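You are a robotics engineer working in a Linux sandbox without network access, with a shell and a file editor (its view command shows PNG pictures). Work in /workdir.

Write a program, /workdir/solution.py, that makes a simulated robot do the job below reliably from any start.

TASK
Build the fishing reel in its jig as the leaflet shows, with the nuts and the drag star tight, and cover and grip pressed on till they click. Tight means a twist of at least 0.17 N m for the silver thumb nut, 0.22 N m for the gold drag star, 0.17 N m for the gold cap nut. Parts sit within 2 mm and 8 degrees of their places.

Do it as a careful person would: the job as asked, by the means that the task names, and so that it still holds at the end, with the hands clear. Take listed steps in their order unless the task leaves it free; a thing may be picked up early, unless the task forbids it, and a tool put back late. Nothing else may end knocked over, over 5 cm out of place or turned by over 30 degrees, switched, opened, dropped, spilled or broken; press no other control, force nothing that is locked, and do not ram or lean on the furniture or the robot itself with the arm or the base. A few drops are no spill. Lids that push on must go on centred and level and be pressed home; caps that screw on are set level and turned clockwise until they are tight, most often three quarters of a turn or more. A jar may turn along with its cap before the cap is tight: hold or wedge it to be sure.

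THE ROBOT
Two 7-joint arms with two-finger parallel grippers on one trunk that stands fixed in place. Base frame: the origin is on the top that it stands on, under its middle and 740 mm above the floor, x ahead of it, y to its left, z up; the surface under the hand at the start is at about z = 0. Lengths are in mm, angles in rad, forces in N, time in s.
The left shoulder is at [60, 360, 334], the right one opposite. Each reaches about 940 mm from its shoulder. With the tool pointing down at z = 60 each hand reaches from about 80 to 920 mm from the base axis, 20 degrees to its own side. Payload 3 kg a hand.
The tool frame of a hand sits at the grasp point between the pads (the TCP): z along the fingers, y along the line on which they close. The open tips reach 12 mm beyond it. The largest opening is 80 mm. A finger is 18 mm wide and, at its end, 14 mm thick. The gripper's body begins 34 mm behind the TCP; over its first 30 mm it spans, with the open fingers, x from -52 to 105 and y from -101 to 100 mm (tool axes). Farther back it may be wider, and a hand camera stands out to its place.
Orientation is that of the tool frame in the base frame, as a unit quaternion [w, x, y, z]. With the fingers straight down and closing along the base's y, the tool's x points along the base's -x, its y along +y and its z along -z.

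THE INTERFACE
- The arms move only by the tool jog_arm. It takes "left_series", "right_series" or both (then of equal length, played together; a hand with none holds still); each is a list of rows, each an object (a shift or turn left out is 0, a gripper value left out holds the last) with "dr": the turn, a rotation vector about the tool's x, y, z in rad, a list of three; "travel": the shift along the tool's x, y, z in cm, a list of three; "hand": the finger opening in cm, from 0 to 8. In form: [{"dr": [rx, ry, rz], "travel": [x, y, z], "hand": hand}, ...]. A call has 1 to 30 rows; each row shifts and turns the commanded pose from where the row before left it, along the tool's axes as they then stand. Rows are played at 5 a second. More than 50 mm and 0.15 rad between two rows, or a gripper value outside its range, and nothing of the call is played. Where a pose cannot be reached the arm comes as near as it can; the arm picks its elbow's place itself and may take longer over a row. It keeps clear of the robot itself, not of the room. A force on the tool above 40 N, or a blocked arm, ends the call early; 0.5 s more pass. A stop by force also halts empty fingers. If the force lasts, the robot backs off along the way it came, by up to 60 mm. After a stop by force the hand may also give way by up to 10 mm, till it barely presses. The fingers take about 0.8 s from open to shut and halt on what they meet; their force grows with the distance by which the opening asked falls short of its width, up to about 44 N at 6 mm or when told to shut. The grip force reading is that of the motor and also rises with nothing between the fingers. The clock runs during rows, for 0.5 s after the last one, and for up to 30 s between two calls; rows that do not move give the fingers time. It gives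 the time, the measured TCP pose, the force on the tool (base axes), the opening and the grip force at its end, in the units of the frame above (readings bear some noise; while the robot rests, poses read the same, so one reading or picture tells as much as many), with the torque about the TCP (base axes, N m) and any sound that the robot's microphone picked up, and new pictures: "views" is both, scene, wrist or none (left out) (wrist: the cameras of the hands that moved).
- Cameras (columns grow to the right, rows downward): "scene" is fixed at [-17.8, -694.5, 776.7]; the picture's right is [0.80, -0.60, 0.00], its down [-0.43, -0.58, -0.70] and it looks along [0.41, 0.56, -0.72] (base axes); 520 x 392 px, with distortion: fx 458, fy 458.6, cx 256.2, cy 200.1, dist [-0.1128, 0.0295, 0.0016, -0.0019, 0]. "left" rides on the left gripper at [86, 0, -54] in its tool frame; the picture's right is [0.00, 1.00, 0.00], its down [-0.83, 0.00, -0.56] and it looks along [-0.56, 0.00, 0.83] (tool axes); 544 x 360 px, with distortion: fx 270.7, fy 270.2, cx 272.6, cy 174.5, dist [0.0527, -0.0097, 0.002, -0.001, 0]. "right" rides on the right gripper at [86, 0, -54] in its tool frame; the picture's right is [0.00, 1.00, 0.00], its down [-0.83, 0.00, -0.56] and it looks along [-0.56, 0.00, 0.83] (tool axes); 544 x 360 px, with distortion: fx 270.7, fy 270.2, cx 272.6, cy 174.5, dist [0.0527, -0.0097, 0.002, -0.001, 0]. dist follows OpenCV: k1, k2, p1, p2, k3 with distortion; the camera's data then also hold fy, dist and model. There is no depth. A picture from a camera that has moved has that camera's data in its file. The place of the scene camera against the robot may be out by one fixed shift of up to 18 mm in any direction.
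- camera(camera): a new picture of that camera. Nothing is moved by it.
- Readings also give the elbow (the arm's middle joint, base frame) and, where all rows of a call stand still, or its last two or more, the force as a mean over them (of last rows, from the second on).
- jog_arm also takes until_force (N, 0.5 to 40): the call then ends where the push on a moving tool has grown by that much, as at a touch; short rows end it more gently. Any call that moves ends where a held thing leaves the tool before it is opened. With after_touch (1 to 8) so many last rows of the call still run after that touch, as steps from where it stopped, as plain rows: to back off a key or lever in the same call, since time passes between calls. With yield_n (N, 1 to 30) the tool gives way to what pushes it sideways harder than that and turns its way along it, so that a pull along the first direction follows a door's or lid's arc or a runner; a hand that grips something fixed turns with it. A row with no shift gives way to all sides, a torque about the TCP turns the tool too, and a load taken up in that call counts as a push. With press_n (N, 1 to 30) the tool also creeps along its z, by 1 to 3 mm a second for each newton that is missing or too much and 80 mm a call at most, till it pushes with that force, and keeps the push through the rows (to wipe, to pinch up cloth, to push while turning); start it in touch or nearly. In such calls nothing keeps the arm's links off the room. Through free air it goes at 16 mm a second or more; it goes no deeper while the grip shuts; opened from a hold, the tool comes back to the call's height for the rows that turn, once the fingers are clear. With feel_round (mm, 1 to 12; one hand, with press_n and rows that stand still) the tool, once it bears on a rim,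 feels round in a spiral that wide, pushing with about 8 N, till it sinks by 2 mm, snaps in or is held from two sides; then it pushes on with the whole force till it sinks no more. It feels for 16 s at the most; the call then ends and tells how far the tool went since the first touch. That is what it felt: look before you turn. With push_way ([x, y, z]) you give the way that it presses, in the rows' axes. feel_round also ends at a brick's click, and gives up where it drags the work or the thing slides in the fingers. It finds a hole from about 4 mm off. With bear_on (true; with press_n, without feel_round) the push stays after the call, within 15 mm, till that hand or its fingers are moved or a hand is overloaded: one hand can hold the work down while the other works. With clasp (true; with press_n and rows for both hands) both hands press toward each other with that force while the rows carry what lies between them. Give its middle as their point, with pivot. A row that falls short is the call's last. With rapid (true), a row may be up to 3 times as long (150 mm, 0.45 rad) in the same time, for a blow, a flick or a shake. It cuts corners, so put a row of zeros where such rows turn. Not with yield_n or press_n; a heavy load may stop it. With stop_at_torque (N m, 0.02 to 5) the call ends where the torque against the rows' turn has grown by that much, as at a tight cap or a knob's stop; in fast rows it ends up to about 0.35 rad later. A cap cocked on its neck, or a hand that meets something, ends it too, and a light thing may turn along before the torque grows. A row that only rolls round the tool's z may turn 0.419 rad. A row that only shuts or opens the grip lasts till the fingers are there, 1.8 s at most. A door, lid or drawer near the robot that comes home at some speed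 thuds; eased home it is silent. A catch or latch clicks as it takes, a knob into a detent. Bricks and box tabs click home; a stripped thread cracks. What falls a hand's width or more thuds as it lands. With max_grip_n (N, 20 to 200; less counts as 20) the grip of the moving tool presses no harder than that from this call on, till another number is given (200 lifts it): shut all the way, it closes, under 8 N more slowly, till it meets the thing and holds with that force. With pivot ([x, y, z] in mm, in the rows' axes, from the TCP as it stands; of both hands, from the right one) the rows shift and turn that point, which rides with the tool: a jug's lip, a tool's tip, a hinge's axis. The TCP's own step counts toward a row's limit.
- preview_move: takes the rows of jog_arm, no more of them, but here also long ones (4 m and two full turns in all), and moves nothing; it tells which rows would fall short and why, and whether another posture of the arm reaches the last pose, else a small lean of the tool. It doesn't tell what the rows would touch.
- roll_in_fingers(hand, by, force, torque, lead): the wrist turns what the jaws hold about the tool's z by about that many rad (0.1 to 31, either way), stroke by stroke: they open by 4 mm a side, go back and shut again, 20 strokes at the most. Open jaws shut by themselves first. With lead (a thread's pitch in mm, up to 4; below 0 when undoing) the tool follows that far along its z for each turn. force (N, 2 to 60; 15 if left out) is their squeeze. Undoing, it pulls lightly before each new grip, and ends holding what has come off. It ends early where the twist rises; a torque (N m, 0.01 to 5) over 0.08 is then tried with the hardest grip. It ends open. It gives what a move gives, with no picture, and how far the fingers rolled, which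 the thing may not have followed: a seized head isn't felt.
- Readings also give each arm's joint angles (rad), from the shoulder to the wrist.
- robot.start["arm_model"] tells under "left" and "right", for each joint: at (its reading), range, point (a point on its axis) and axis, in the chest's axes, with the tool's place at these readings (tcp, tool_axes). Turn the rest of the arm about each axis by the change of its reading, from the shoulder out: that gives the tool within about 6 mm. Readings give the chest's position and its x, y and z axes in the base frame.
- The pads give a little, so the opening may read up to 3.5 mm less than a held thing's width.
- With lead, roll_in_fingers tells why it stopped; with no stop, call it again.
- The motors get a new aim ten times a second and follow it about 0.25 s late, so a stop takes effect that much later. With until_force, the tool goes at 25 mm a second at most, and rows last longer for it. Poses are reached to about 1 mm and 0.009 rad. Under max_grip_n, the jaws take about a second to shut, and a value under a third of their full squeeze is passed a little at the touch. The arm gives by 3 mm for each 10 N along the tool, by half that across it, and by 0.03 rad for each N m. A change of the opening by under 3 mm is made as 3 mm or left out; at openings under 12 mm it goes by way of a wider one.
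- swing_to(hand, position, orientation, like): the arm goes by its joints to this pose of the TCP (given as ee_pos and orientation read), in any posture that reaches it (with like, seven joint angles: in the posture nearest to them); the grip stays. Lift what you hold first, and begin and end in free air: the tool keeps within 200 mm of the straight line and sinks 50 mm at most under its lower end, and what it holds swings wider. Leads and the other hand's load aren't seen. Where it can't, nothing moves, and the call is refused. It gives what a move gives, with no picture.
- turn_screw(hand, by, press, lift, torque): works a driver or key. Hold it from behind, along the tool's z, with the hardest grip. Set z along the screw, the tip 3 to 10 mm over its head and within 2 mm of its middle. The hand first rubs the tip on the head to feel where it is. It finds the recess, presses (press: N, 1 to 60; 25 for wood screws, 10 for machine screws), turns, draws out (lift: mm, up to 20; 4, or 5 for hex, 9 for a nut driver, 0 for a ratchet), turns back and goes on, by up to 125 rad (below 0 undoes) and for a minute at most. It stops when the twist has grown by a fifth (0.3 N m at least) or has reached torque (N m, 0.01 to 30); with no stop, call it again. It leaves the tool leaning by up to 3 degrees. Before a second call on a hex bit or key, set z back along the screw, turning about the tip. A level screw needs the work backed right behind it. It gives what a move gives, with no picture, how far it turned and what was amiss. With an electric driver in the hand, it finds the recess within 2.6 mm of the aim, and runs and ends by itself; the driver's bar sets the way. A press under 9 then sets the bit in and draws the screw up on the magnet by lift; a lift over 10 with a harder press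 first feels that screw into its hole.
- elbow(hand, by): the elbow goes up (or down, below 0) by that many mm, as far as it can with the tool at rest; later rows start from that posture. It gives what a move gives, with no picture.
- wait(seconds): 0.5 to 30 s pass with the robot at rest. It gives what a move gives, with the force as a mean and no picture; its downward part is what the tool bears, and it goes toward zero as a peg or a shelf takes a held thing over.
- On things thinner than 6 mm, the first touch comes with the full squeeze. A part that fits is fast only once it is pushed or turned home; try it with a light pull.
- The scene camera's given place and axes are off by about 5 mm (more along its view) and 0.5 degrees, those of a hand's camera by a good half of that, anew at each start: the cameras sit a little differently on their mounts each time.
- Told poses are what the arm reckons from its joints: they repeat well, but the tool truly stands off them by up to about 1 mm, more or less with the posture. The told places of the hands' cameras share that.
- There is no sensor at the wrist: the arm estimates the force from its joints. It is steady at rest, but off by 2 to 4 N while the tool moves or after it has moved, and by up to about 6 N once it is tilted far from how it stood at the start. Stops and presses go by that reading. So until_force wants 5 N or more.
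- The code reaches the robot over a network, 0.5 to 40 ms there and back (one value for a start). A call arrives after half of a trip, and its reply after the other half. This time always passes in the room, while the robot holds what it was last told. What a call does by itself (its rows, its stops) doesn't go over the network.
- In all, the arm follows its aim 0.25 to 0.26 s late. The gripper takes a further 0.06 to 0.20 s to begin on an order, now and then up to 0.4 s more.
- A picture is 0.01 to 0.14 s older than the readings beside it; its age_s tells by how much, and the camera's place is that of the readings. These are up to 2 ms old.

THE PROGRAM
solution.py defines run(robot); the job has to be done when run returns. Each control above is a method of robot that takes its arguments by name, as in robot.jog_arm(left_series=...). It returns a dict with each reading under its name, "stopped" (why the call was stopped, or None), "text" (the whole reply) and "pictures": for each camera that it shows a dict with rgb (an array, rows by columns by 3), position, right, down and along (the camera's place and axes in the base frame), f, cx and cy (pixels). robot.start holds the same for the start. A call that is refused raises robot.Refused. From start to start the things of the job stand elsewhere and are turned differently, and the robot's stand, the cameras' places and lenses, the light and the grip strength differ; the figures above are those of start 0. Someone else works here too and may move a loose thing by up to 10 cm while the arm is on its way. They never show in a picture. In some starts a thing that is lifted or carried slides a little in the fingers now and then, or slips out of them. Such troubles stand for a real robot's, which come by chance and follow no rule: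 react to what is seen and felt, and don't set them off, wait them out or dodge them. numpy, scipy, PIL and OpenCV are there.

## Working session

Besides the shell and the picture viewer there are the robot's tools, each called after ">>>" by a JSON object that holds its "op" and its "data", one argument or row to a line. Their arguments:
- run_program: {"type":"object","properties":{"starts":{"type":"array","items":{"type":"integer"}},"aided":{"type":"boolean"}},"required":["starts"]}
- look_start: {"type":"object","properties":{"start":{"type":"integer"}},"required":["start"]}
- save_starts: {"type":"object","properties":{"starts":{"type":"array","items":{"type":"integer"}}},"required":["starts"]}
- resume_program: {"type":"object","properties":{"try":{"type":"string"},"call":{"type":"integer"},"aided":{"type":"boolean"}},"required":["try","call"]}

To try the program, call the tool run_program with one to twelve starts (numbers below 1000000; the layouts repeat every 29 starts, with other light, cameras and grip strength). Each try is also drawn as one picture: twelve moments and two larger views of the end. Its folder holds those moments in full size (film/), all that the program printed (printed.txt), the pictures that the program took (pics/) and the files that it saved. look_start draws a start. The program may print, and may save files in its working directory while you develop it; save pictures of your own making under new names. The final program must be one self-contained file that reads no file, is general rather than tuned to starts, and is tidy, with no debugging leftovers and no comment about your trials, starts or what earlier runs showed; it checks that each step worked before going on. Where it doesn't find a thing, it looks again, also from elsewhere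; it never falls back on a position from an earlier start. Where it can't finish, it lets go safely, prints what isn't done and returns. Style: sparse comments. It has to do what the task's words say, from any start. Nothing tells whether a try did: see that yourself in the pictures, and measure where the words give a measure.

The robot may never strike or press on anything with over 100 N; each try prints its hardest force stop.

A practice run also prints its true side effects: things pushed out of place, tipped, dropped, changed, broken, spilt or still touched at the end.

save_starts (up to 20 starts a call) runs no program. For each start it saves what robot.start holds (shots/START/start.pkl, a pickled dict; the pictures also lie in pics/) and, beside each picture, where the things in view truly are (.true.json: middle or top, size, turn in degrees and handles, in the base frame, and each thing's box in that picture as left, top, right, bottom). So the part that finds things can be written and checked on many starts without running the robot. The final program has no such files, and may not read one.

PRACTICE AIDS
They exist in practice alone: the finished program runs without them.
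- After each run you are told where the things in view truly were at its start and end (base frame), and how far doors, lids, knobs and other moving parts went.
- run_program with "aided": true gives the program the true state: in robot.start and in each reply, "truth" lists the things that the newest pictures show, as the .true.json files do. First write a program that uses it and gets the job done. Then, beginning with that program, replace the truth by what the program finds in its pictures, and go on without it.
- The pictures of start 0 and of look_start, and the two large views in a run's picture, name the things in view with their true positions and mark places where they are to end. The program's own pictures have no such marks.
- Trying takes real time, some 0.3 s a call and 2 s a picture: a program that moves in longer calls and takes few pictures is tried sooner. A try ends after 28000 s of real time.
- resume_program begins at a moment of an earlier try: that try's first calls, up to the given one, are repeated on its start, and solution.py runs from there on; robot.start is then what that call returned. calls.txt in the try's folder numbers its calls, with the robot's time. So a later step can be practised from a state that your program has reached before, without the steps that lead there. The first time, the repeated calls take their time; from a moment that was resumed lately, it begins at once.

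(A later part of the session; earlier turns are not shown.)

```bash
cd /workdir/runs; for k in 29 34 37 38 43; do echo == $k; grep -E "screw|stroke" 028_start$k/log.txt | awk '/screw/{if(n)for(i=(n>7?n-7:0);i<n;i++)print a[i]; n=0; print; next}{a[n++]=$0}END{for(i=(n>7?n-7:0);i<n;i++)print a[i]}' | cut -c1-150 | sed 's/\.00//g; s/   */ /g'; done | head -150
```

```text
== 29
[525] screw (0 88) 6.50 (0.99 0.12 0.09 2.56 -0.03 0.47 -0.99)
[624] stroke 0 22.54 False 5.70 24.20 17.80 (-0.60 0.90 0.10) -0.05 1 
[629] stroke 0 71.90 False 5.90 23.80 30 (-0.70 2.10 0.70) -0.02 -0.10 (((270 41 109) -29 0))
[634] stroke 0 44.05 True 6.02 23.80 30 (0.80 -0.40 2.10) -0.01 0 (((270 41 109) -71 0))
[639] stroke 0 14.31 True 6.06 24 30.30 (-0.10 0.50 0.50) -0.11 -0.40 (((270 41 109) -83 0))
[644] stroke 0 18.07 True 6.11 24 29.90 (-0.20 -0.50 0.40) -0.12 0.60 (((270 41 109) -85 0))
[649] stroke 0 71.90 False 6.31 24.20 30 (0.80 -0.60 0.60) 0.17 0.20 (((271 42 109) -88 0))
[654] stroke 0 71.79 False 6.51 24.20 29.60 (-0.60 -0.40 1.30) -0.17 0.20 (((271 43 109) -89 0))
[719] screw (0 72) 6 (1.05 0.12 0.04 2.57 -0.02 0.45 0.54)
[855] stroke 0 71.54 False 6.30 24.20 29.90 (6.80 4.70 1.40) -0.06 0.80 (((268 -43 109) 35 1))
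[860] stroke 0 72.44 False 6.50 23.80 30.60 (2.90 2.10 1) 0.08 0.40 (((267 -43 109) -33 2))
[866] stroke 0 48.56 True 6.64 23.80 29.80 (1.10 -0.80 -1.10) 0.06 0.20 (((269 -41 109) -66 0))
[871] stroke 0 9.89 True 6.66 23.80 30.30 (0.90 0.40 -0.20) -0.05 -0.10 (((268 -40 109) -71 0))
[876] stroke 0 11.23 True 6.70 23.80 30.40 (1.50 0 1.20) 0.03 -0.30 (((268 -40 109) -72 0))
[881] stroke 0 71.96 False 6.89 23.80 29.70 (-5.90 -1 0) 0.11 0.30 (((268 -39 109) -76 0))
[886] stroke 0 71.87 False 7.09 23.80 29.60 (-4.50 -1.70 1.20) 0.02 -0.60 (((268 -40 109) -76 0))
[1258] screw (-144 72) 7 (1.04 -0.07 0 2.68 0 0.53 1.02)
[1321] stroke -111.79 72.36 False 2.50 50.60 17.20 (1.90 2.90 -2.10) 0.14 4 
[1326] stroke -111.43 71.38 False 2.70 50.60 17.10 (-3.30 -1 1.70) 0.21 4.30 
[1331] stroke -112.04 72.47 False 2.90 50.20 17 (2.20 0.70 -2) 0.15 3.80 
[1336] stroke -111.57 71.28 False 3.10 50.20 17.10 (-3.60 -1.80 0.70) 0.13 3.70 
[1341] stroke -112.30 72.62 False 3.30 49.70 16.70 (-1.10 -1.30 -0.60) 0.08 3.30 
[1346] stroke -111.68 71.53 False 3.50 49.30 16.50 (-1.90 -3.10 0.60) 0.13 3 
[1351] stroke -112.15 72.22 False 3.70 45.50 15.90 (2.50 -4.90 0.70) 0.21 3.40 
[1374] screw (-120 96) 3.90 (1.04 -0.05 0.02 2.67 0 0.52 -0.04)
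[1379] stroke -74.86 170.93 False 0.47 50.80 17.60 (-4.70 0.60 1.20) 0.10 0.10 (((258 4 145) 127 0))
[1383] stroke -119.94 216 False 1.07 50.60 17.50 (-2.30 2.90 -0.70) 0.18 1.50 
[1402] screw (-80 136) 0.40 (1.10 -0.04 -0.03 2.67 0 0.51 -0.69)
[1415] stroke -74.86 71.97 False 0.20 50.80 29.80 (-4 -4.60 -0.40) 0.16 -2.80 (((258 2 144) -171 0))
[1428] stroke -74.89 72 False 0.40 50.60 29.80 (-4.10 -4.30 0.60) 0.21 -0.10 (((259 5 145) 118 0))
[1441] stroke -74.89 71.84 False 0.60 50.60 29.80 (-5 -5.10 1.90) 0.06 0.90 (((262 6 145) 47 1))
[1454] stroke -75.05 72.25 False 0.80 50.60 30.10 (-5.30 -5 2.30) 0.17 -0.30 (((263 3 145) -23 1))
[1467] stroke -74.81 72 False 1 50.40 30 (-5.20 -6 4) 0.22 -0.20 (((260 2 144) -93 1))
[1483] screw (-16 200) 0.30 (1.20 -0.07 -0.12 2.70 -0.02 0.51 -1.75)
[1496] stroke -2.86 71.70 False 0.20 50.60 29.90 (-0.70 -2.60 0) 0.37 0.30 (((257 1 143) -163 0))
[1706] screw (-144 72) 10.10 (1 -0.15 0.06 2.68 0.04 0.62 0.98)
[1820] stroke -144 72.26 False 6.10 24 29.70 (-4.30 -2.40 1.40) 0.22 0.30 ()
[1826] stroke -144 71.95 False 6.30 23.50 30.30 (-4.10 -0.20 2.50) 0.25 0.60 ()
[1832] stroke -144 35.48 True 6.40 23.80 29.60 (0.50 0.80 1.60) -0.02 0.80 ()
[1838] stroke -144 39.88 True 6.51 24 30.10 (-0.50 -0.20 -2.20) -0.02 -0.30 ()
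[1844] stroke -144 15.43 True 6.55 23.80 30.10 (-0.10 -1.50 0) 0.09 -0.40 ()
[1850] stroke -144 71.95 False 6.75 23.80 29.80 (-3.40 -3.90 -1.10) 0.26 -0.50 ()
[1856] stroke -144 71.79 False 6.95 23.50 30 (-4.20 -0.60 3) 0.20 0.70 ()
== 34
[486] screw (0 88) 6 (1.07 0.12 0.01 2.56 -0 0.46 -1.01)
[587] stroke 0 27.80 False 5.70 24.30 16.80 (-1.30 -0.60 3.20) -0.05 0.30 
[592] stroke 0 72.24 False 5.90 23.80 43.70 (-2.70 3 -0.80) -0.15 0.80 (((271 41 109) -74 0))
[597] stroke 0 53.81 True 6.05 23.80 43.90 (-1.50 -1.10 0.50) -0.15 0.20 (((271 42 109) -125 0))
[602] stroke 0 6.31 True 6.07 23.60 43.60 (-3.30 -0.70 1.20) -0.06 0.10 (((270 41 109) -124 0))
[607] stroke 0 6.31 True 6.08 23.80 44 (-2.20 -2.40 1.60) -0.15 -0.10 (((270 41 109) -124 0))
[612] stroke 0 71.27 False 6.28 23.80 44.20 (-1.40 -0.50 -0.10) 0.24 -0.30 (((272 43 109) -139 0))
[617] stroke 0 71.52 False 6.48 23.80 44.20 (-1.50 0.10 0.40) 0.22 0.60 (((272 43 109) -140 0))
[750] screw (0 72) 4.90 (1.03 0.12 0.06 2.57 -0.02 0.45 0.50)
[901] stroke 0 72.39 False 6.90 23.80 43.80 (8.10 2.40 -1.30) 0.14 0 (((265 -44 109) 130 3))
[906] stroke 0 71.57 False 7.10 23.90 43.40 (9.10 3.40 -1.30) 0.63 0 (((267 -42 109) 68 1))
[911] stroke 0 8.44 True 7.13 23.80 44.20 (4.30 1.70 -1.40) -0.13 0.90 (((268 -42 109) 61 1))
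[916] stroke 0 11.06 True 7.16 23.80 44.30 (3.30 -0.30 -0.30) -0.03 0.10 (((270 -42 109) 59 0))
[921] stroke 0 14.29 True 7.20 23.80 44 (1.40 -0.40 -1.30) -0.13 -0.10 (((269 -41 109) 57 0))
[926] stroke 0 71.73 False 7.39 23.60 43.60 (0.90 0.20 -0.70) 0.30 -0.10 (((268 -39 109) 47 0))
[931] stroke 0 71.57 False 7.59 23.60 44.20 (4.30 -1.30 -0.40) 0.29 0.70 (((268 -39 109) 46 0))
[1499] screw (-144 72) 8.10 (1 -0.07 0.05 2.68 -0.01 0.53 1.01)
[1520] screw (-144 72) 8.20 (1 -0.07 0.05 2.68 0 0.53 0.58)
[1526] stroke -146.86 81.50 False 0.23 50.80 16.60 (4.10 1.90 2.80) 0.22 7.40 ()
[1532] stroke -137.36 71.28 False 0.42 49.50 20.80 (1.40 -4 -2.30) 0.09 7.30 ()
[1551] screw (-128 88) 5.10 (0.99 -0.06 0.07 2.67 0 0.53 0.21)
[1556] stroke -74.86 163 False 0.45 50.80 17 (0.60 2.50 3.20) 0.31 3.70 ()
== 37
[472] screw (0 88) 6.20 (1.15 0.22 -0.01 2.41 0 0.52 -0.97)
[571] stroke 0 23.26 False 5.70 24.10 18.40 (-1.20 0.60 0.70) -0.16 0.20 
[576] stroke 0 71.99 False 5.90 23.80 32.10 (-0.10 1.10 1.20) -0.02 -0.30 (((270 91 109) 61 0))
[581] stroke 0 47.80 True 6.03 23.80 31.80 (-2.30 1.60 0.50) 0 0.20 (((271 92 109) 15 0))
[586] stroke 0 14.13 True 6.07 23.80 32.10 (-2.30 0 1.80) -0.28 0.20 (((270 92 109) 6 0))
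[591] stroke 0 15.76 True 6.12 23.80 32 (-2.20 -0.90 0.80) -0.08 0 (((270 92 109) 5 0))
[596] stroke 0 71.42 False 6.31 24.10 31.60 (-2.20 -0.30 1.60) 0.14 -0.10 (((272 93 109) -2 0))
[601] stroke 0 71.52 False 6.51 24.10 32.20 (-2.10 -0.30 0) 0.12 0.60 (((272 93 109) -4 0))
[663] screw (0 72) 6.30 (0.87 0.02 0.16 2.71 -0.02 0.41 0.47)
[808] stroke 0 72.05 False 6.50 23.80 32.50 (6.70 1.40 1.30) -0.04 0.50 (((265 6 109) -121 3))
[813] stroke 0 72.05 False 6.70 24.10 32.40 (6.80 2.60 1.10) 0 0.70 (((265 7 109) -147 3))
[818] stroke 0 50.03 True 6.84 24.10 32 (0.60 0.60 1.70) -0.09 -0.40 (((267 8 109) -171 1))
[823] stroke 0 52.06 True 6.98 23.80 32.30 (-0.90 -1.60 1.10) -0.21 0.40 (((268 11 109) 173 0))
[828] stroke 0 36.98 True 7.09 23.80 32.10 (-1.50 -0.20 1.40) -0.14 0.60 (((268 10 109) 171 0))
[833] stroke 0 71.79 False 7.29 24.10 32.20 (2.10 -0.40 0.60) 0.10 0.40 (((268 11 109) 170 0))
[838] stroke 0 71.79 False 7.49 24.10 31.60 (2.50 1.70 1.90) 0.04 -0.40 (((268 11 109) 170 0))
[1200] screw (-120 96) 8.40 (0.95 -0.18 0.04 2.81 0.01 0.52 0.08)
[1205] stroke -74.86 171.12 False 0.48 50.70 18.20 (-6.30 -0.90 2.10) 0 4.60 ()
[1209] stroke -119.74 215.42 False 1.07 50.70 17.70 (-8.80 2.30 5.60) 0.03 6 
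[1228] screw (-96 120) 7.60 (1.02 -0.17 -0.02 2.80 -0 0.52 -0.39)
[1233] stroke -74.86 195.14 False 0.54 50.70 17.80 (-4.20 1.50 4.60) -0.07 4.10 ()
[1237] stroke -95.72 216.11 False 1.14 50.70 17.90 (-2.60 0.60 4.60) 0.01 6.80 
[1241] stroke -95.61 215.66 False 1.74 50.70 17.20 (-6.40 2.40 6) -0.08 5 
[1245] stroke -95.95 215.77 False 2.34 50.70 17.60 (-6.40 2.20 6) 0.03 4.30 
[1249] stroke -96.17 216.34 False 2.94 50.70 18.10 (-8.20 2.60 5.50) 0.07 2.90 
[1266] screw (-48 168) 3.70 (1.15 -0.18 -0.14 2.82 -0.06 0.50 -1.26)
[1271] stroke -2.86 170.84 False 0.47 50.70 17.50 (-6 -0.70 2.60) 0.06 0.10 ()
[1276] stroke -48.03 216 False 1.07 50.70 18.20 (-2.50 -0.30 4.50) 0.05 1.30 
[1281] stroke -48.03 216.26 False 1.68 50.70 18 (-5 4.40 8.10) -0.11 0.40 
[1286] stroke -47.77 102.62 False 1.96 50.70 18.20 (-5 2 2.30) 0.10 0.10 
[1432] screw (0 216) 6.50 (1 -0.27 -0.01 2.82 -0.01 0.59 -2.54)
[1528] stroke 0 72.01 False 5.90 23.80 31.70 (-1.10 -3.40 1.60) -0.04 -0.40 ()
[1533] stroke 0 71.69 False 6.10 23.50 31.40 (-2.70 -4.20 2.50) 0.14 -0.30 ()
[1538] stroke 0 23.54 True 6.17 23.50 32.30 (-2.90 -2.20 3.60) -0.20 0.60 ()
[1543] stroke 0 3.36 True 6.18 23.80 32.30 (-3.20 -2.70 1.70) -0.15 0.90 ()
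[1548] stroke 0 3.36 True 6.18 23.80 31.60 (-5 -2.10 2.40) 0.03 -0.30 ()
[1553] stroke 0 71.37 False 6.38 23.50 32.20 (-7.10 -2.10 5.60) 0.13 0.80 ()
[1558] stroke 0 72.01 False 6.58 23.80 32.40 (-8 -3.10 1.40) 0.12 -0.70 ()
== 38
[403] screw (0 88) 6.40 (1.16 0.21 -0.02 2.41 0.01 0.52 -0.98)
[502] stroke 0 24.27 False 5.70 23.90 17.20 (-1.20 -0.90 1.20) 0.08 0.10 
[507] stroke 0 71.98 False 5.90 23.90 35.40 (-0.60 0.90 1.90) 0.11 -0.20 (((269 91 109) 145 0))
[512] stroke 0 40.89 True 6.01 23.70 35.60 (-0.60 1.50 2.60) 0.02 0.30 (((269 90 109) 106 0))
[517] stroke 0 14.17 True 6.05 23.80 36.30 (-0.10 0.80 1.50) 0 -0.20 (((269 90 109) 95 0))
[522] stroke 0 6 True 6.07 23.70 35.80 (-0.80 2.20 1.60) -0.16 -0.20 (((269 90 109) 96 0))
[527] stroke 0 71.83 False 6.27 23.80 36.40 (-0.40 0.60 2.80) 0.30 -0.10 (((272 93 109) 80 0))
[532] stroke 0 71.98 False 6.47 23.80 36.40 (-0.90 1 0.80) 0.16 0.20 (((272 93 109) 78 0))
[573] screw (0 72) 6.60 (0.97 0.01 0.06 2.71 -0.01 0.41 0.43)
[764] stroke 0 72.55 False 7.90 23.90 36.30 (8.40 5.40 1.60) -0.01 0.40 (((265 7 111) -99 3))
[769] stroke 0 71.98 False 8.10 23.80 36.50 (6.10 4.70 5.30) 0.10 0.30 (((264 6 111) -121 3))
[774] stroke 0 72.39 False 8.30 23.90 36.10 (7.20 3.80 1.90) -0.07 -0.10 (((265 7 111) -160 2))
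[779] stroke 0 71.73 False 8.50 23.90 35.80 (6.80 4.50 2.60) 0.02 0.20 (((264 5 111) 173 4))
[784] stroke 0 72.23 False 8.70 23.80 36 (8.30 3 1.20) 0.03 0 (((266 8 111) 140 2))
[789] stroke 0 71.98 False 8.90 23.80 36.10 (6 2.40 3.70) 0.01 0.70 (((263 5 111) 130 4))
[795] stroke 0 71.57 False 9.10 23.90 36 (8.60 4.40 0) 0.01 -0.40 (((268 9 110) 66 1))
[1108] screw (-72 144) 8.10 (1.05 0.05 0.08 2.52 -0.01 0.57 -0.75)
[1136] stroke -71.93 216 False 3.61 50.70 21 (0 -2.90 5.10) 0 2.90 
[1140] stroke -71.93 215.53 False 4.21 50.70 16.80 (-5.10 -2.60 7.30) 0.09 1.60 
[1145] stroke -72.40 216.72 False 4.81 50.70 17.10 (0.60 -6.30 3.60) 0.04 1.70 
[1149] stroke -71.67 215.28 False 5.41 50.70 17.70 (-7.70 0 4.20) 0.11 -0.40 
[1154] stroke -72.40 105.84 False 5.70 50.70 17 (1.50 -4 2.20) 0.05 0.20 
[1167] stroke -38.56 72.25 False 5.90 50.50 28.70 (-5.20 -3.80 5.20) 0.05 0.10 (((260 53 143) 70 0))
[1180] stroke -38.31 70.92 False 6.10 50.50 29.70 (-2.90 1.90 2.40) 0.31 -1 (((262 53 143) 6 0))
[1335] screw (0 216) 6.50 (0.98 -0.26 0.01 2.81 0.01 0.59 -2.39)
[1421] stroke 0 33.61 False 5.70 23.90 16.90 (0.50 -0.70 1.50) -0.01 0 
[1426] stroke 0 71.83 False 5.90 23.50 35.90 (-0.80 -5.50 0.90) -0.12 0.90 ()
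[1431] stroke 0 71.18 True 6.10 23.50 35.80 (1.60 0.10 3.10) -0.01 0.90 ()
[1436] stroke 0 1.23 True 6.10 23.80 35.70 (0.80 -2 1.30) -0.12 -0.30 ()
[1441] stroke 0 3.65 True 6.11 23.70 36.10 (1 -0.50 3.10) -0.15 0.90 ()
[1446] stroke 0 71.83 False 6.31 23.80 35.90 (0.90 -0.30 1.60) 0.04 -0.10 ()
[1451] stroke 0 71.50 False 6.51 23.80 35.80 (-1.30 -3.10 1.80) 0.28 -0.20 ()
== 43
[380] screw (0 88) 6.50 (1.18 0.32 -0.01 2.25 -0 0.58 -0.91)
[489] stroke 0 71.90 False 6.10 23.90 25.50 (2.60 0.60 -4.10) 0.32 -0.10 (((270 142 109) -102 0))
[494] stroke 0 14.27 True 6.14 23.70 25.60 (0.40 0.70 -2.40) 0.09 0.70 (((269 141 109) -103 0))
[499] stroke 0 71.49 False 6.34 23.80 25.20 (3.10 0.10 -2.30) 0.30 0.30 (((271 142 109) -106 0))
[504] stroke 0 14.27 True 6.38 23.90 25.50 (1.40 1.90 -3.40) -0.09 0.20 (((270 142 109) -105 0))
[509] stroke 0 14.02 True 6.42 23.90 26.10 (0.40 0.10 -4.70) 0.12 0.10 (((270 142 109) -105 0))
[514] stroke 0 71.90 False 6.62 23.80 26 (2 -0.20 -0.90) 0.47 0.20 (((271 142 109) -106 0))
[519] stroke 0 71.75 False 6.82 23.80 26.40 (3 0.20 -1.60) 0.22 0.40 (((271 142 109) -107 0))
[563] screw (0 72) 6.50 (0.98 -0.08 -0.02 2.84 0 0.38 0.42)
[686] stroke 0 36.57 False 5.70 24.40 17.40 (1.40 -0.20 -1.10) -0.10 0.30 
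```

```bash
cd /workdir; ls dev; wc dev/*.py; ls runs | tail -20
```

```text
arm.py
bench.py
build.sh
devlib.py
devrun.py
exp.py
fake.py
find.py
geo.py
grasp.py
hand.py
kin.py
load.py
match.py
mos.py
old
parts.py
plan.py
room.py
scout.py
shape.py
show.py
steps.py
t_find.py
view.py
work.py
   226   1211  11489 dev/arm.py
   134    745   6923 dev/bench.py
    65    373   5828 dev/devlib.py
    15     33    630 dev/devrun.py
     9     23    500 dev/exp.py
    23     78   1378 dev/fake.py
   193   1390  10846 dev/find.py
    77    222   1830 dev/geo.py
   179   1239  10491 dev/grasp.py
    65    548   3394 dev/hand.py
    61    437   3367 dev/kin.py
    38    212   3095 dev/load.py
    96    684   5294 dev/match.py
    12     60    737 dev/mos.py
    68    662   4875 dev/parts.py
   168   1282  10651 dev/plan.py
   113    637   5696 dev/room.py
    99    637   5320 dev/scout.py
   166   1182   9678 dev/shape.py
    28    181   2466 dev/show.py
    61    502   3321 dev/steps.py
    21    100   1368 dev/t_find.py
   141   1022   7895 dev/view.py
   282   1597  14571 dev/work.py
  2340  15057 131643 total
019_start2
020_start2
021_start2
022_start2
023_start2
024_start2
025_start2
026_start2
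027_start0
027_start11
027_start14
027_start5
027_start8
027_start9
028_start29
028_start34
028_start37
028_start38
028_start43
028_start45
```

```bash
cd /workdir/dev; cat work.py
```

```text
class Fitting:
    """One step of the leaflet, and how far it has got."""

    def __init__(self, step, bench):
        self.step, self.kind, self.bench, self.room = step, step.kind, bench, bench.room
        self.planner = Planner(bench.arms, self.room)
        self.host = next(thing for thing in self.room.built if thing.kind == step.host)
        self.depth = step.entry - step.seat
        self.part = self.plan = self.twin = self.left_at = None
        self.fast, self.regrasps, self.regrips, self.patience = False, 0, 0, 24
        self.doubts, self.room.voids = [], []
        for arm in bench.arms:
            arm.shunned, arm.clicks = [], 0

    @property
    def seat(self):
        at = apply(self.host.pose, np.array([*self.step.at, self.step.entry - self.host.pose[2, 3]]))
        return pose([*at[:2], self.step.seat]) @ spin(yaw_of(self.host.pose))

    def complete(self):
        trouble = None
        while self.patience > 0:
            self.patience -= 1
            try:
                if trouble:
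                    self.recover()
                trouble = None
                if self.left_at is None:
                    self.fetch()
                elif self.verify():
                    return
            except Trouble as cause:
                log("TROUBLE", cause)  #D
                trouble = cause
        self.recover()
        raise trouble or Trouble(f"the {self.kind} does not go into its place")

    def recover(self):
        """Get the hands empty and clear."""
        for arm in self.bench.arms:
            arm.call("wait", seconds=1.0)
            part, slipped = arm.load, arm.lost_load
            if slipped or (arm.shut and not part):
                arm.let_go(0)
            arm.withdraw()
            if slipped and self.left_at is None:
                self.bench.missing.append(part.kind)
                self.bench.look_round(arm.tool[:3, 3])
            elif arm.load:
                self.left_at = None
                self.set_down(arm)

    def fetch(self):
        """Bring the part to its place, or else to one where it can be taken better."""
        loose = [part for part in self.room.parts if part.kind == self.kind]
        if not loose:
            self.patience -= 3
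            return self.bench.search(self.kind)
        part = self.part = self.part if self.part in loose else loose[0]
        views = self.bench.inspect(part)
        if not views:
            self.bench.look_round(part.middle)
            return self.room.voids.append(part.middle)
        for view in views: note(view, "inspect", [part])  #D
        t0 = time.process_time()  #D
        plan, direct = self.choose(part)
        log("plan", part.kind, part.middle, np.degrees(tilt_of(part.pose)), off_truth(part), direct, plan.cost, plan.arm.hand, "drop", plan.drop, "hold", plan.hold[:3, 3], "lean", np.degrees(np.arcsin(plan.hold[2, 0])), "cpu", time.process_time() - t0)  #D
        self.pick(part, plan, views)
        if direct:
            self.plan, self.twin = plan, inv(self.seat) @ plan.goal
            self.mount()
        else:
            self.set_down(plan.arm)

    def choose(self, part):
        """A plan, and whether it ends on the reel. What must go on level is taken there only from a level rest."""
        screw = self.step.finish == "screw"
        if tilt_of(part.pose) < 0.05 or self.regrasps > 2 or not (screw or self.kind == "head plate"):
            goals = self.seat @ twins(self.kind, 36 if screw else None)
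            roll = (2 if self.kind in SPINS else 1.2) * STROKE * screw
            plan = self.planner.plan(part, goals, self.step.lean, self.step.drop, self.depth + 20, roll, 9 + 3 * self.regrasps)
            if plan:
                return plan, True
        for down in downs_of(part):
            goals, prices = self.planner.rest_goals(part, down)
            plan = self.planner.plan(part, goals, drop=3, prices=prices)
            if plan:
                return plan, False
        raise Trouble(f"the {self.kind} cannot be taken hold of")

    def pick(self, part, plan, earlier):
        arm, part.pose = plan.arm, plan.pick @ inv(plan.hold)
        arm.grip(plan.gap)
        views = self.bench.stereo(arm, shifted(plan.pick, Z * HOVER), plan.pick_joints, part.middle, [part])
        before, (fit, shown) = self.bench.shown(part, earlier)[0], self.bench.shown(part, views[-1:])
        doubted = sum(np.linalg.norm(part.middle - place) < 5 for place in self.doubts)
        log("  there?", before, fit, shown, vanished(part, views[-1:]), doubted)  #D
        if shown > 0.3 and doubted < int(fit < 0.5 * before) + vanished(part, views[-1:]):
            note(views[-1], "moved", [part])  #D
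            self.doubts.append(part.middle)
            raise Trouble(f"the {self.kind} seems to have been moved")
        self.bench.review(views, part)
        self.bench.shown(part, earlier + views)
        before = part.middle  #D
        settle(part, earlier + views, self.room, [0.8] * len(earlier) + [0.08] * len(views))
        log("  pick shift", part.middle - before, "tilt", np.degrees(tilt_of(part.pose)), off_truth(part), "q", quality(part, views), [sharpness(part.shape, part.pose, [v]) for v in earlier + views])  #D
        for view in views: note(view, "pick", [part])  #D
        arm.shunned.append(plan.pick_joints)
        arm.take(part, plan.hold, plan.width)
        arm.shunned.pop()
        arm.move(shifted(arm.aim, Z * HOVER), step=12)

    def set_down(self, arm):
        part, (goal, q) = arm.load, self.planner.put_down(arm)
        arm.hover_over(goal @ inv(arm.load_pose), q, 25)
        arm.has_slid(arm.look())
        tool, height = goal @ inv(arm.load_pose), arm.aim[2, 3]
        arm.move(pose([*tool[:2, 3], height], tool[:3, :3]), shifted(tool, Z * 10), until_force=12)
        arm.jog(shifted(tool, -Z * 2), step=2, until_force=6)
        log("  set down", goal[:3, 3], arm.tool[2, 3] - tool[2, 3])  #D
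        part.pose, self.regrasps = goal, self.regrasps + 1
        self.room.parts.append(part)
        arm.let_go(height)

    def find_host(self, views, stiffness=0.7):
        """Fit the reel to these pictures: it has some play in its jig, and turns a little when a thread is tightened."""
        room, host, arm = self.room, self.host, self.plan.arm
        group = [host] if host.kind == "crank" else room.built
        body = [thing for thing in group if thing is host or thing is not self.part and thing.kind not in ("star", "crank")]
        before = host.pose  #D
        for view in views:
            held = [Thing(self.kind, view.tool @ arm.load_pose)] if arm.load else []
            view.screen(held + [thing for thing in room.built if thing.middle[2] > host.pose[2, 3] and thing not in body])
        shape, place = Assembly(body, host.pose), host.pose
        spread, reaches = (1, 1, 0.5, 0.001, 0.001, 0.03), (3, 2, 1.5, 1.5)
        if host.kind == "tail plate":
            jig = refine(room.jig.shape, room.jig.pose, views, (1, 1, 0.5, 0.001, 0.001, 0.003), reaches, 0.08)
            place, room.jig.pose = jig @ inv(room.jig.pose) @ place, jig
        fits = [refine(shape, place @ spin(deg(angle)), views, spread, reaches, 0.08) for angle in (0, -3, 3, -6, 6)]
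        marks = [sharpness(shape, fit, views) - stiffness * abs(yaw_of(fit @ inv(place))) for fit in fits]
        change = refine(shape, fits[np.argmax(marks)], views, spread, reaches[2:], 0.08) @ inv(host.pose)
        for thing in group:
            thing.pose = change @ thing.pose
        log("  host", host.kind, host.pose[:3, 3] - before[:3, 3], np.degrees(rotvec(host.pose[:3, :3] @ before[:3, :3].T)), marks, "yaw", np.degrees(yaw_of(host.pose)), off_truth(host))  #D
        for view in views: note(view, "host", body)  #D

    def mount(self):
        arm, clear = self.plan.arm, self.depth + self.step.clear
        hover, q = arm.lowest_hover(self.seat @ self.twin @ inv(arm.load_pose), self.plan.place_joints, clear + 17)
        views = self.bench.stereo(arm, hover, q, self.seat[:3, 3] + Z * self.depth, [self.host, self.room.jig])
        self.left_at, self.fast = clear, False
        arm.has_slid(views[-1])
        self.find_host(views)
        for _ in range(3):
            tool = self.seat @ self.twin @ inv(arm.load_pose)
            over = pose([*tool[:2, 3], max(arm.aim[2, 3], tool[2, 3] + clear)], tool[:3, :3])
            arm.move(over, shifted(tool, Z * clear), step=5, until_force=10)
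            if not arm.has_slid(arm.look()):
                break
        self.insert()

    def insert(self):
        """Lower the held part onto its seat, feeling for the way in where it bears on a rim, and make it fast."""
        arm, finish, part = self.plan.arm, self.step.finish, self.part
        tool, clear = self.seat @ self.twin @ inv(arm.load_pose), self.depth + self.step.clear
        release = 0 if finish else max(self.plan.drop, 3)
        inside = tool[2, 3] + max(self.depth - 1.5, release + 1.5)
        for _ in range(4):
            if arm.lower(tool[2, 3] + release) or arm.tool[2, 3] < inside or not arm.feel(tool[:2, 3]):
                break
        log("  inserted", arm.tool[:3, 3] - tool[:3, 3], "drop", self.plan.drop, "inside", inside - tool[2, 3])  #D
        if arm.tool[2, 3] > inside + 2.5 * (finish == "screw"):
            raise Trouble(f"the {self.kind} does not go in")
        arm.load, part.pose, self.left_at = None, self.seat, arm.tool[2, 3] - tool[2, 3]
        self.room.built.append(part)
        if finish == "screw":
            arm.screw(part, self.seat @ self.twin @ self.plan.hold, self.plan.width)
        arm.let_go(tool[2, 3] + clear + 17)
        if finish == "click":
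            arm.press(part.pose[:3, 3] + Z * part.shape.high[2], 24 * (self.kind == "cover"))
        self.fast = finish != "click" or arm.clicks > 0

    def locate(self, views):
        """Where close pictures show the part on its seat or over it, and whether it is over it."""
        part, arm = self.part, self.plan.arm
        self.room.remove(part)
        part.pose = self.seat
        self.room.built.append(part)
        for slope in (50, 35):
            views += self.bench.scout.look_at(part.middle, 160, views, slope, None if len(views) > 1 else [arm], [part])
        if not views:
            raise Trouble(f"the {self.kind} cannot be looked at")
        views = views[-2:]
        self.find_host(views, 0.1 if self.step.finish == "screw" else 0.7)
        part.pose = self.seat
        self.bench.shown(part, views)
        turns = spin(deg(np.arange(0, 72, 3) if self.kind == "star" else np.zeros(1)))
        places = shifted(part.pose @ turns, np.arange(0, min(self.left_at + 12, self.depth + 8), 1.5)[:, None, None] * Z)
        evidence, most, shown = tally(part.shape, places.reshape(-1, 4, 4), views).reshape(3, len(places), -1)
        scores = evidence / np.maximum(most, 1) * np.minimum(shown, 1)
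        places, tilt = places[np.arange(len(places)), scores.argmax(1)], 0.06 if self.kind == "crank" else 0.02
        fits = [refine(part.shape, places[k], views, (0.7, 0.7, 0.5, tilt, tilt, 0.03), (3, 2, 1.5))
                for k in (0, *(2 + np.argsort(-scores.max(1)[2:])[:4]))]
        fits = fits[:1] + [fit for fit in fits[1:] if fit[2, 3] > self.step.seat + 3]
        marks = np.array([likeness(self.kind, fit, views) for fit in fits])
        best = (marks - 0.05 * (np.arange(len(fits)) > 0)).argmax()
        log("  check", [f[2, 3] - self.step.seat for f in fits], marks, best, fits[best][:3, 3] - self.seat[:3, 3], "true", off_truth(Thing(self.kind, fits[best])))  #D
        for view in views: note(view, "check", [Thing(self.kind, fits[best])])  #D
        return fits[best] if marks[best] > 0.33 else None, bool(best)

    def verify(self):
        """Whether the part is home; if it is not, go on with it from where it is."""
        part, views = self.part, []
        place, hanging = self.locate(views)
        if place is None:
            place, hanging = self.locate(views)
        if place is None:
            self.left_at = None
            if self.strayed() or not self.fast:
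                return False
            self.bench.keep(part, self.room.built)
            place, hanging = part.pose, False
        out_of_reach = place[2, 3] - self.step.seat < self.plan.drop - 1 or self.regrips > 2
        if (self.fast and out_of_reach) if hanging else (self.fast or not self.step.finish):
            if self.kind in ("star", "crank"):
                part.pose = pose(self.seat[:3, 3]) @ spin(yaw_of(place))
            if self.kind == "head plate":
                self.room.built[-1] = Thing("frame", part.pose)
            return True
        self.regrip(place)
        return False

    def strayed(self):
        """Count the part as missing; whether it then turns up near the reel."""
        self.bench.lose(self.part)
        self.room.voids.append(self.part.middle)
        known = list(self.room.parts)
        self.bench.look_round(self.part.middle)
        return any(self.bench.inspect(part) for part in list(self.room.parts) if part.kind == self.kind and part not in known)

    def regrip(self, place):
        arm, part, self.regrips = self.plan.arm, self.part, self.regrips + 1
        if self.kind == "star":
            self.twin = spin(-(yaw_of(self.seat @ self.twin @ inv(place)) % STROKE)) @ self.twin
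        part.pose = shifted(self.seat @ self.twin, place[:3, 3] - self.seat[:3, 3])
        arm.grip(self.plan.width + 7)
        arm.hover_over(part.pose @ self.plan.hold, self.plan.place_joints, 35)
        arm.take(part, self.plan.hold, self.plan.width)
        self.insert()


def make_bench(robot):
    room, readings = Room(), dict(robot.start)
    left, right = (Hand(robot, readings, hand, room) for hand in ("left", "right"))
    left.other, right.other = right, left
    return Bench([left, right], room)


def retire(arm):
    """Let go of anything that is still held, as low as possible, and take the hand away."""
    with suppress(Trouble):
        if arm.load:
            arm.lower(15)
    with suppress(Trouble):
        if arm.load or arm.shut:
            arm.let_go(0)
        arm.withdraw()
        arm.park()


def run(robot):
    bench, todo = make_bench(robot), list(STEPS)
    try:
        bench.learn()
        while todo:
            Fitting(todo[0], bench).complete()
            todo.pop(0)
        print("The reel is built.")
    except Exception as trouble:
        print(f"Stopped: {trouble}. Not fitted: {', '.join(step.kind for step in todo)}.")
    for arm in bench.arms:
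        retire(arm)
```

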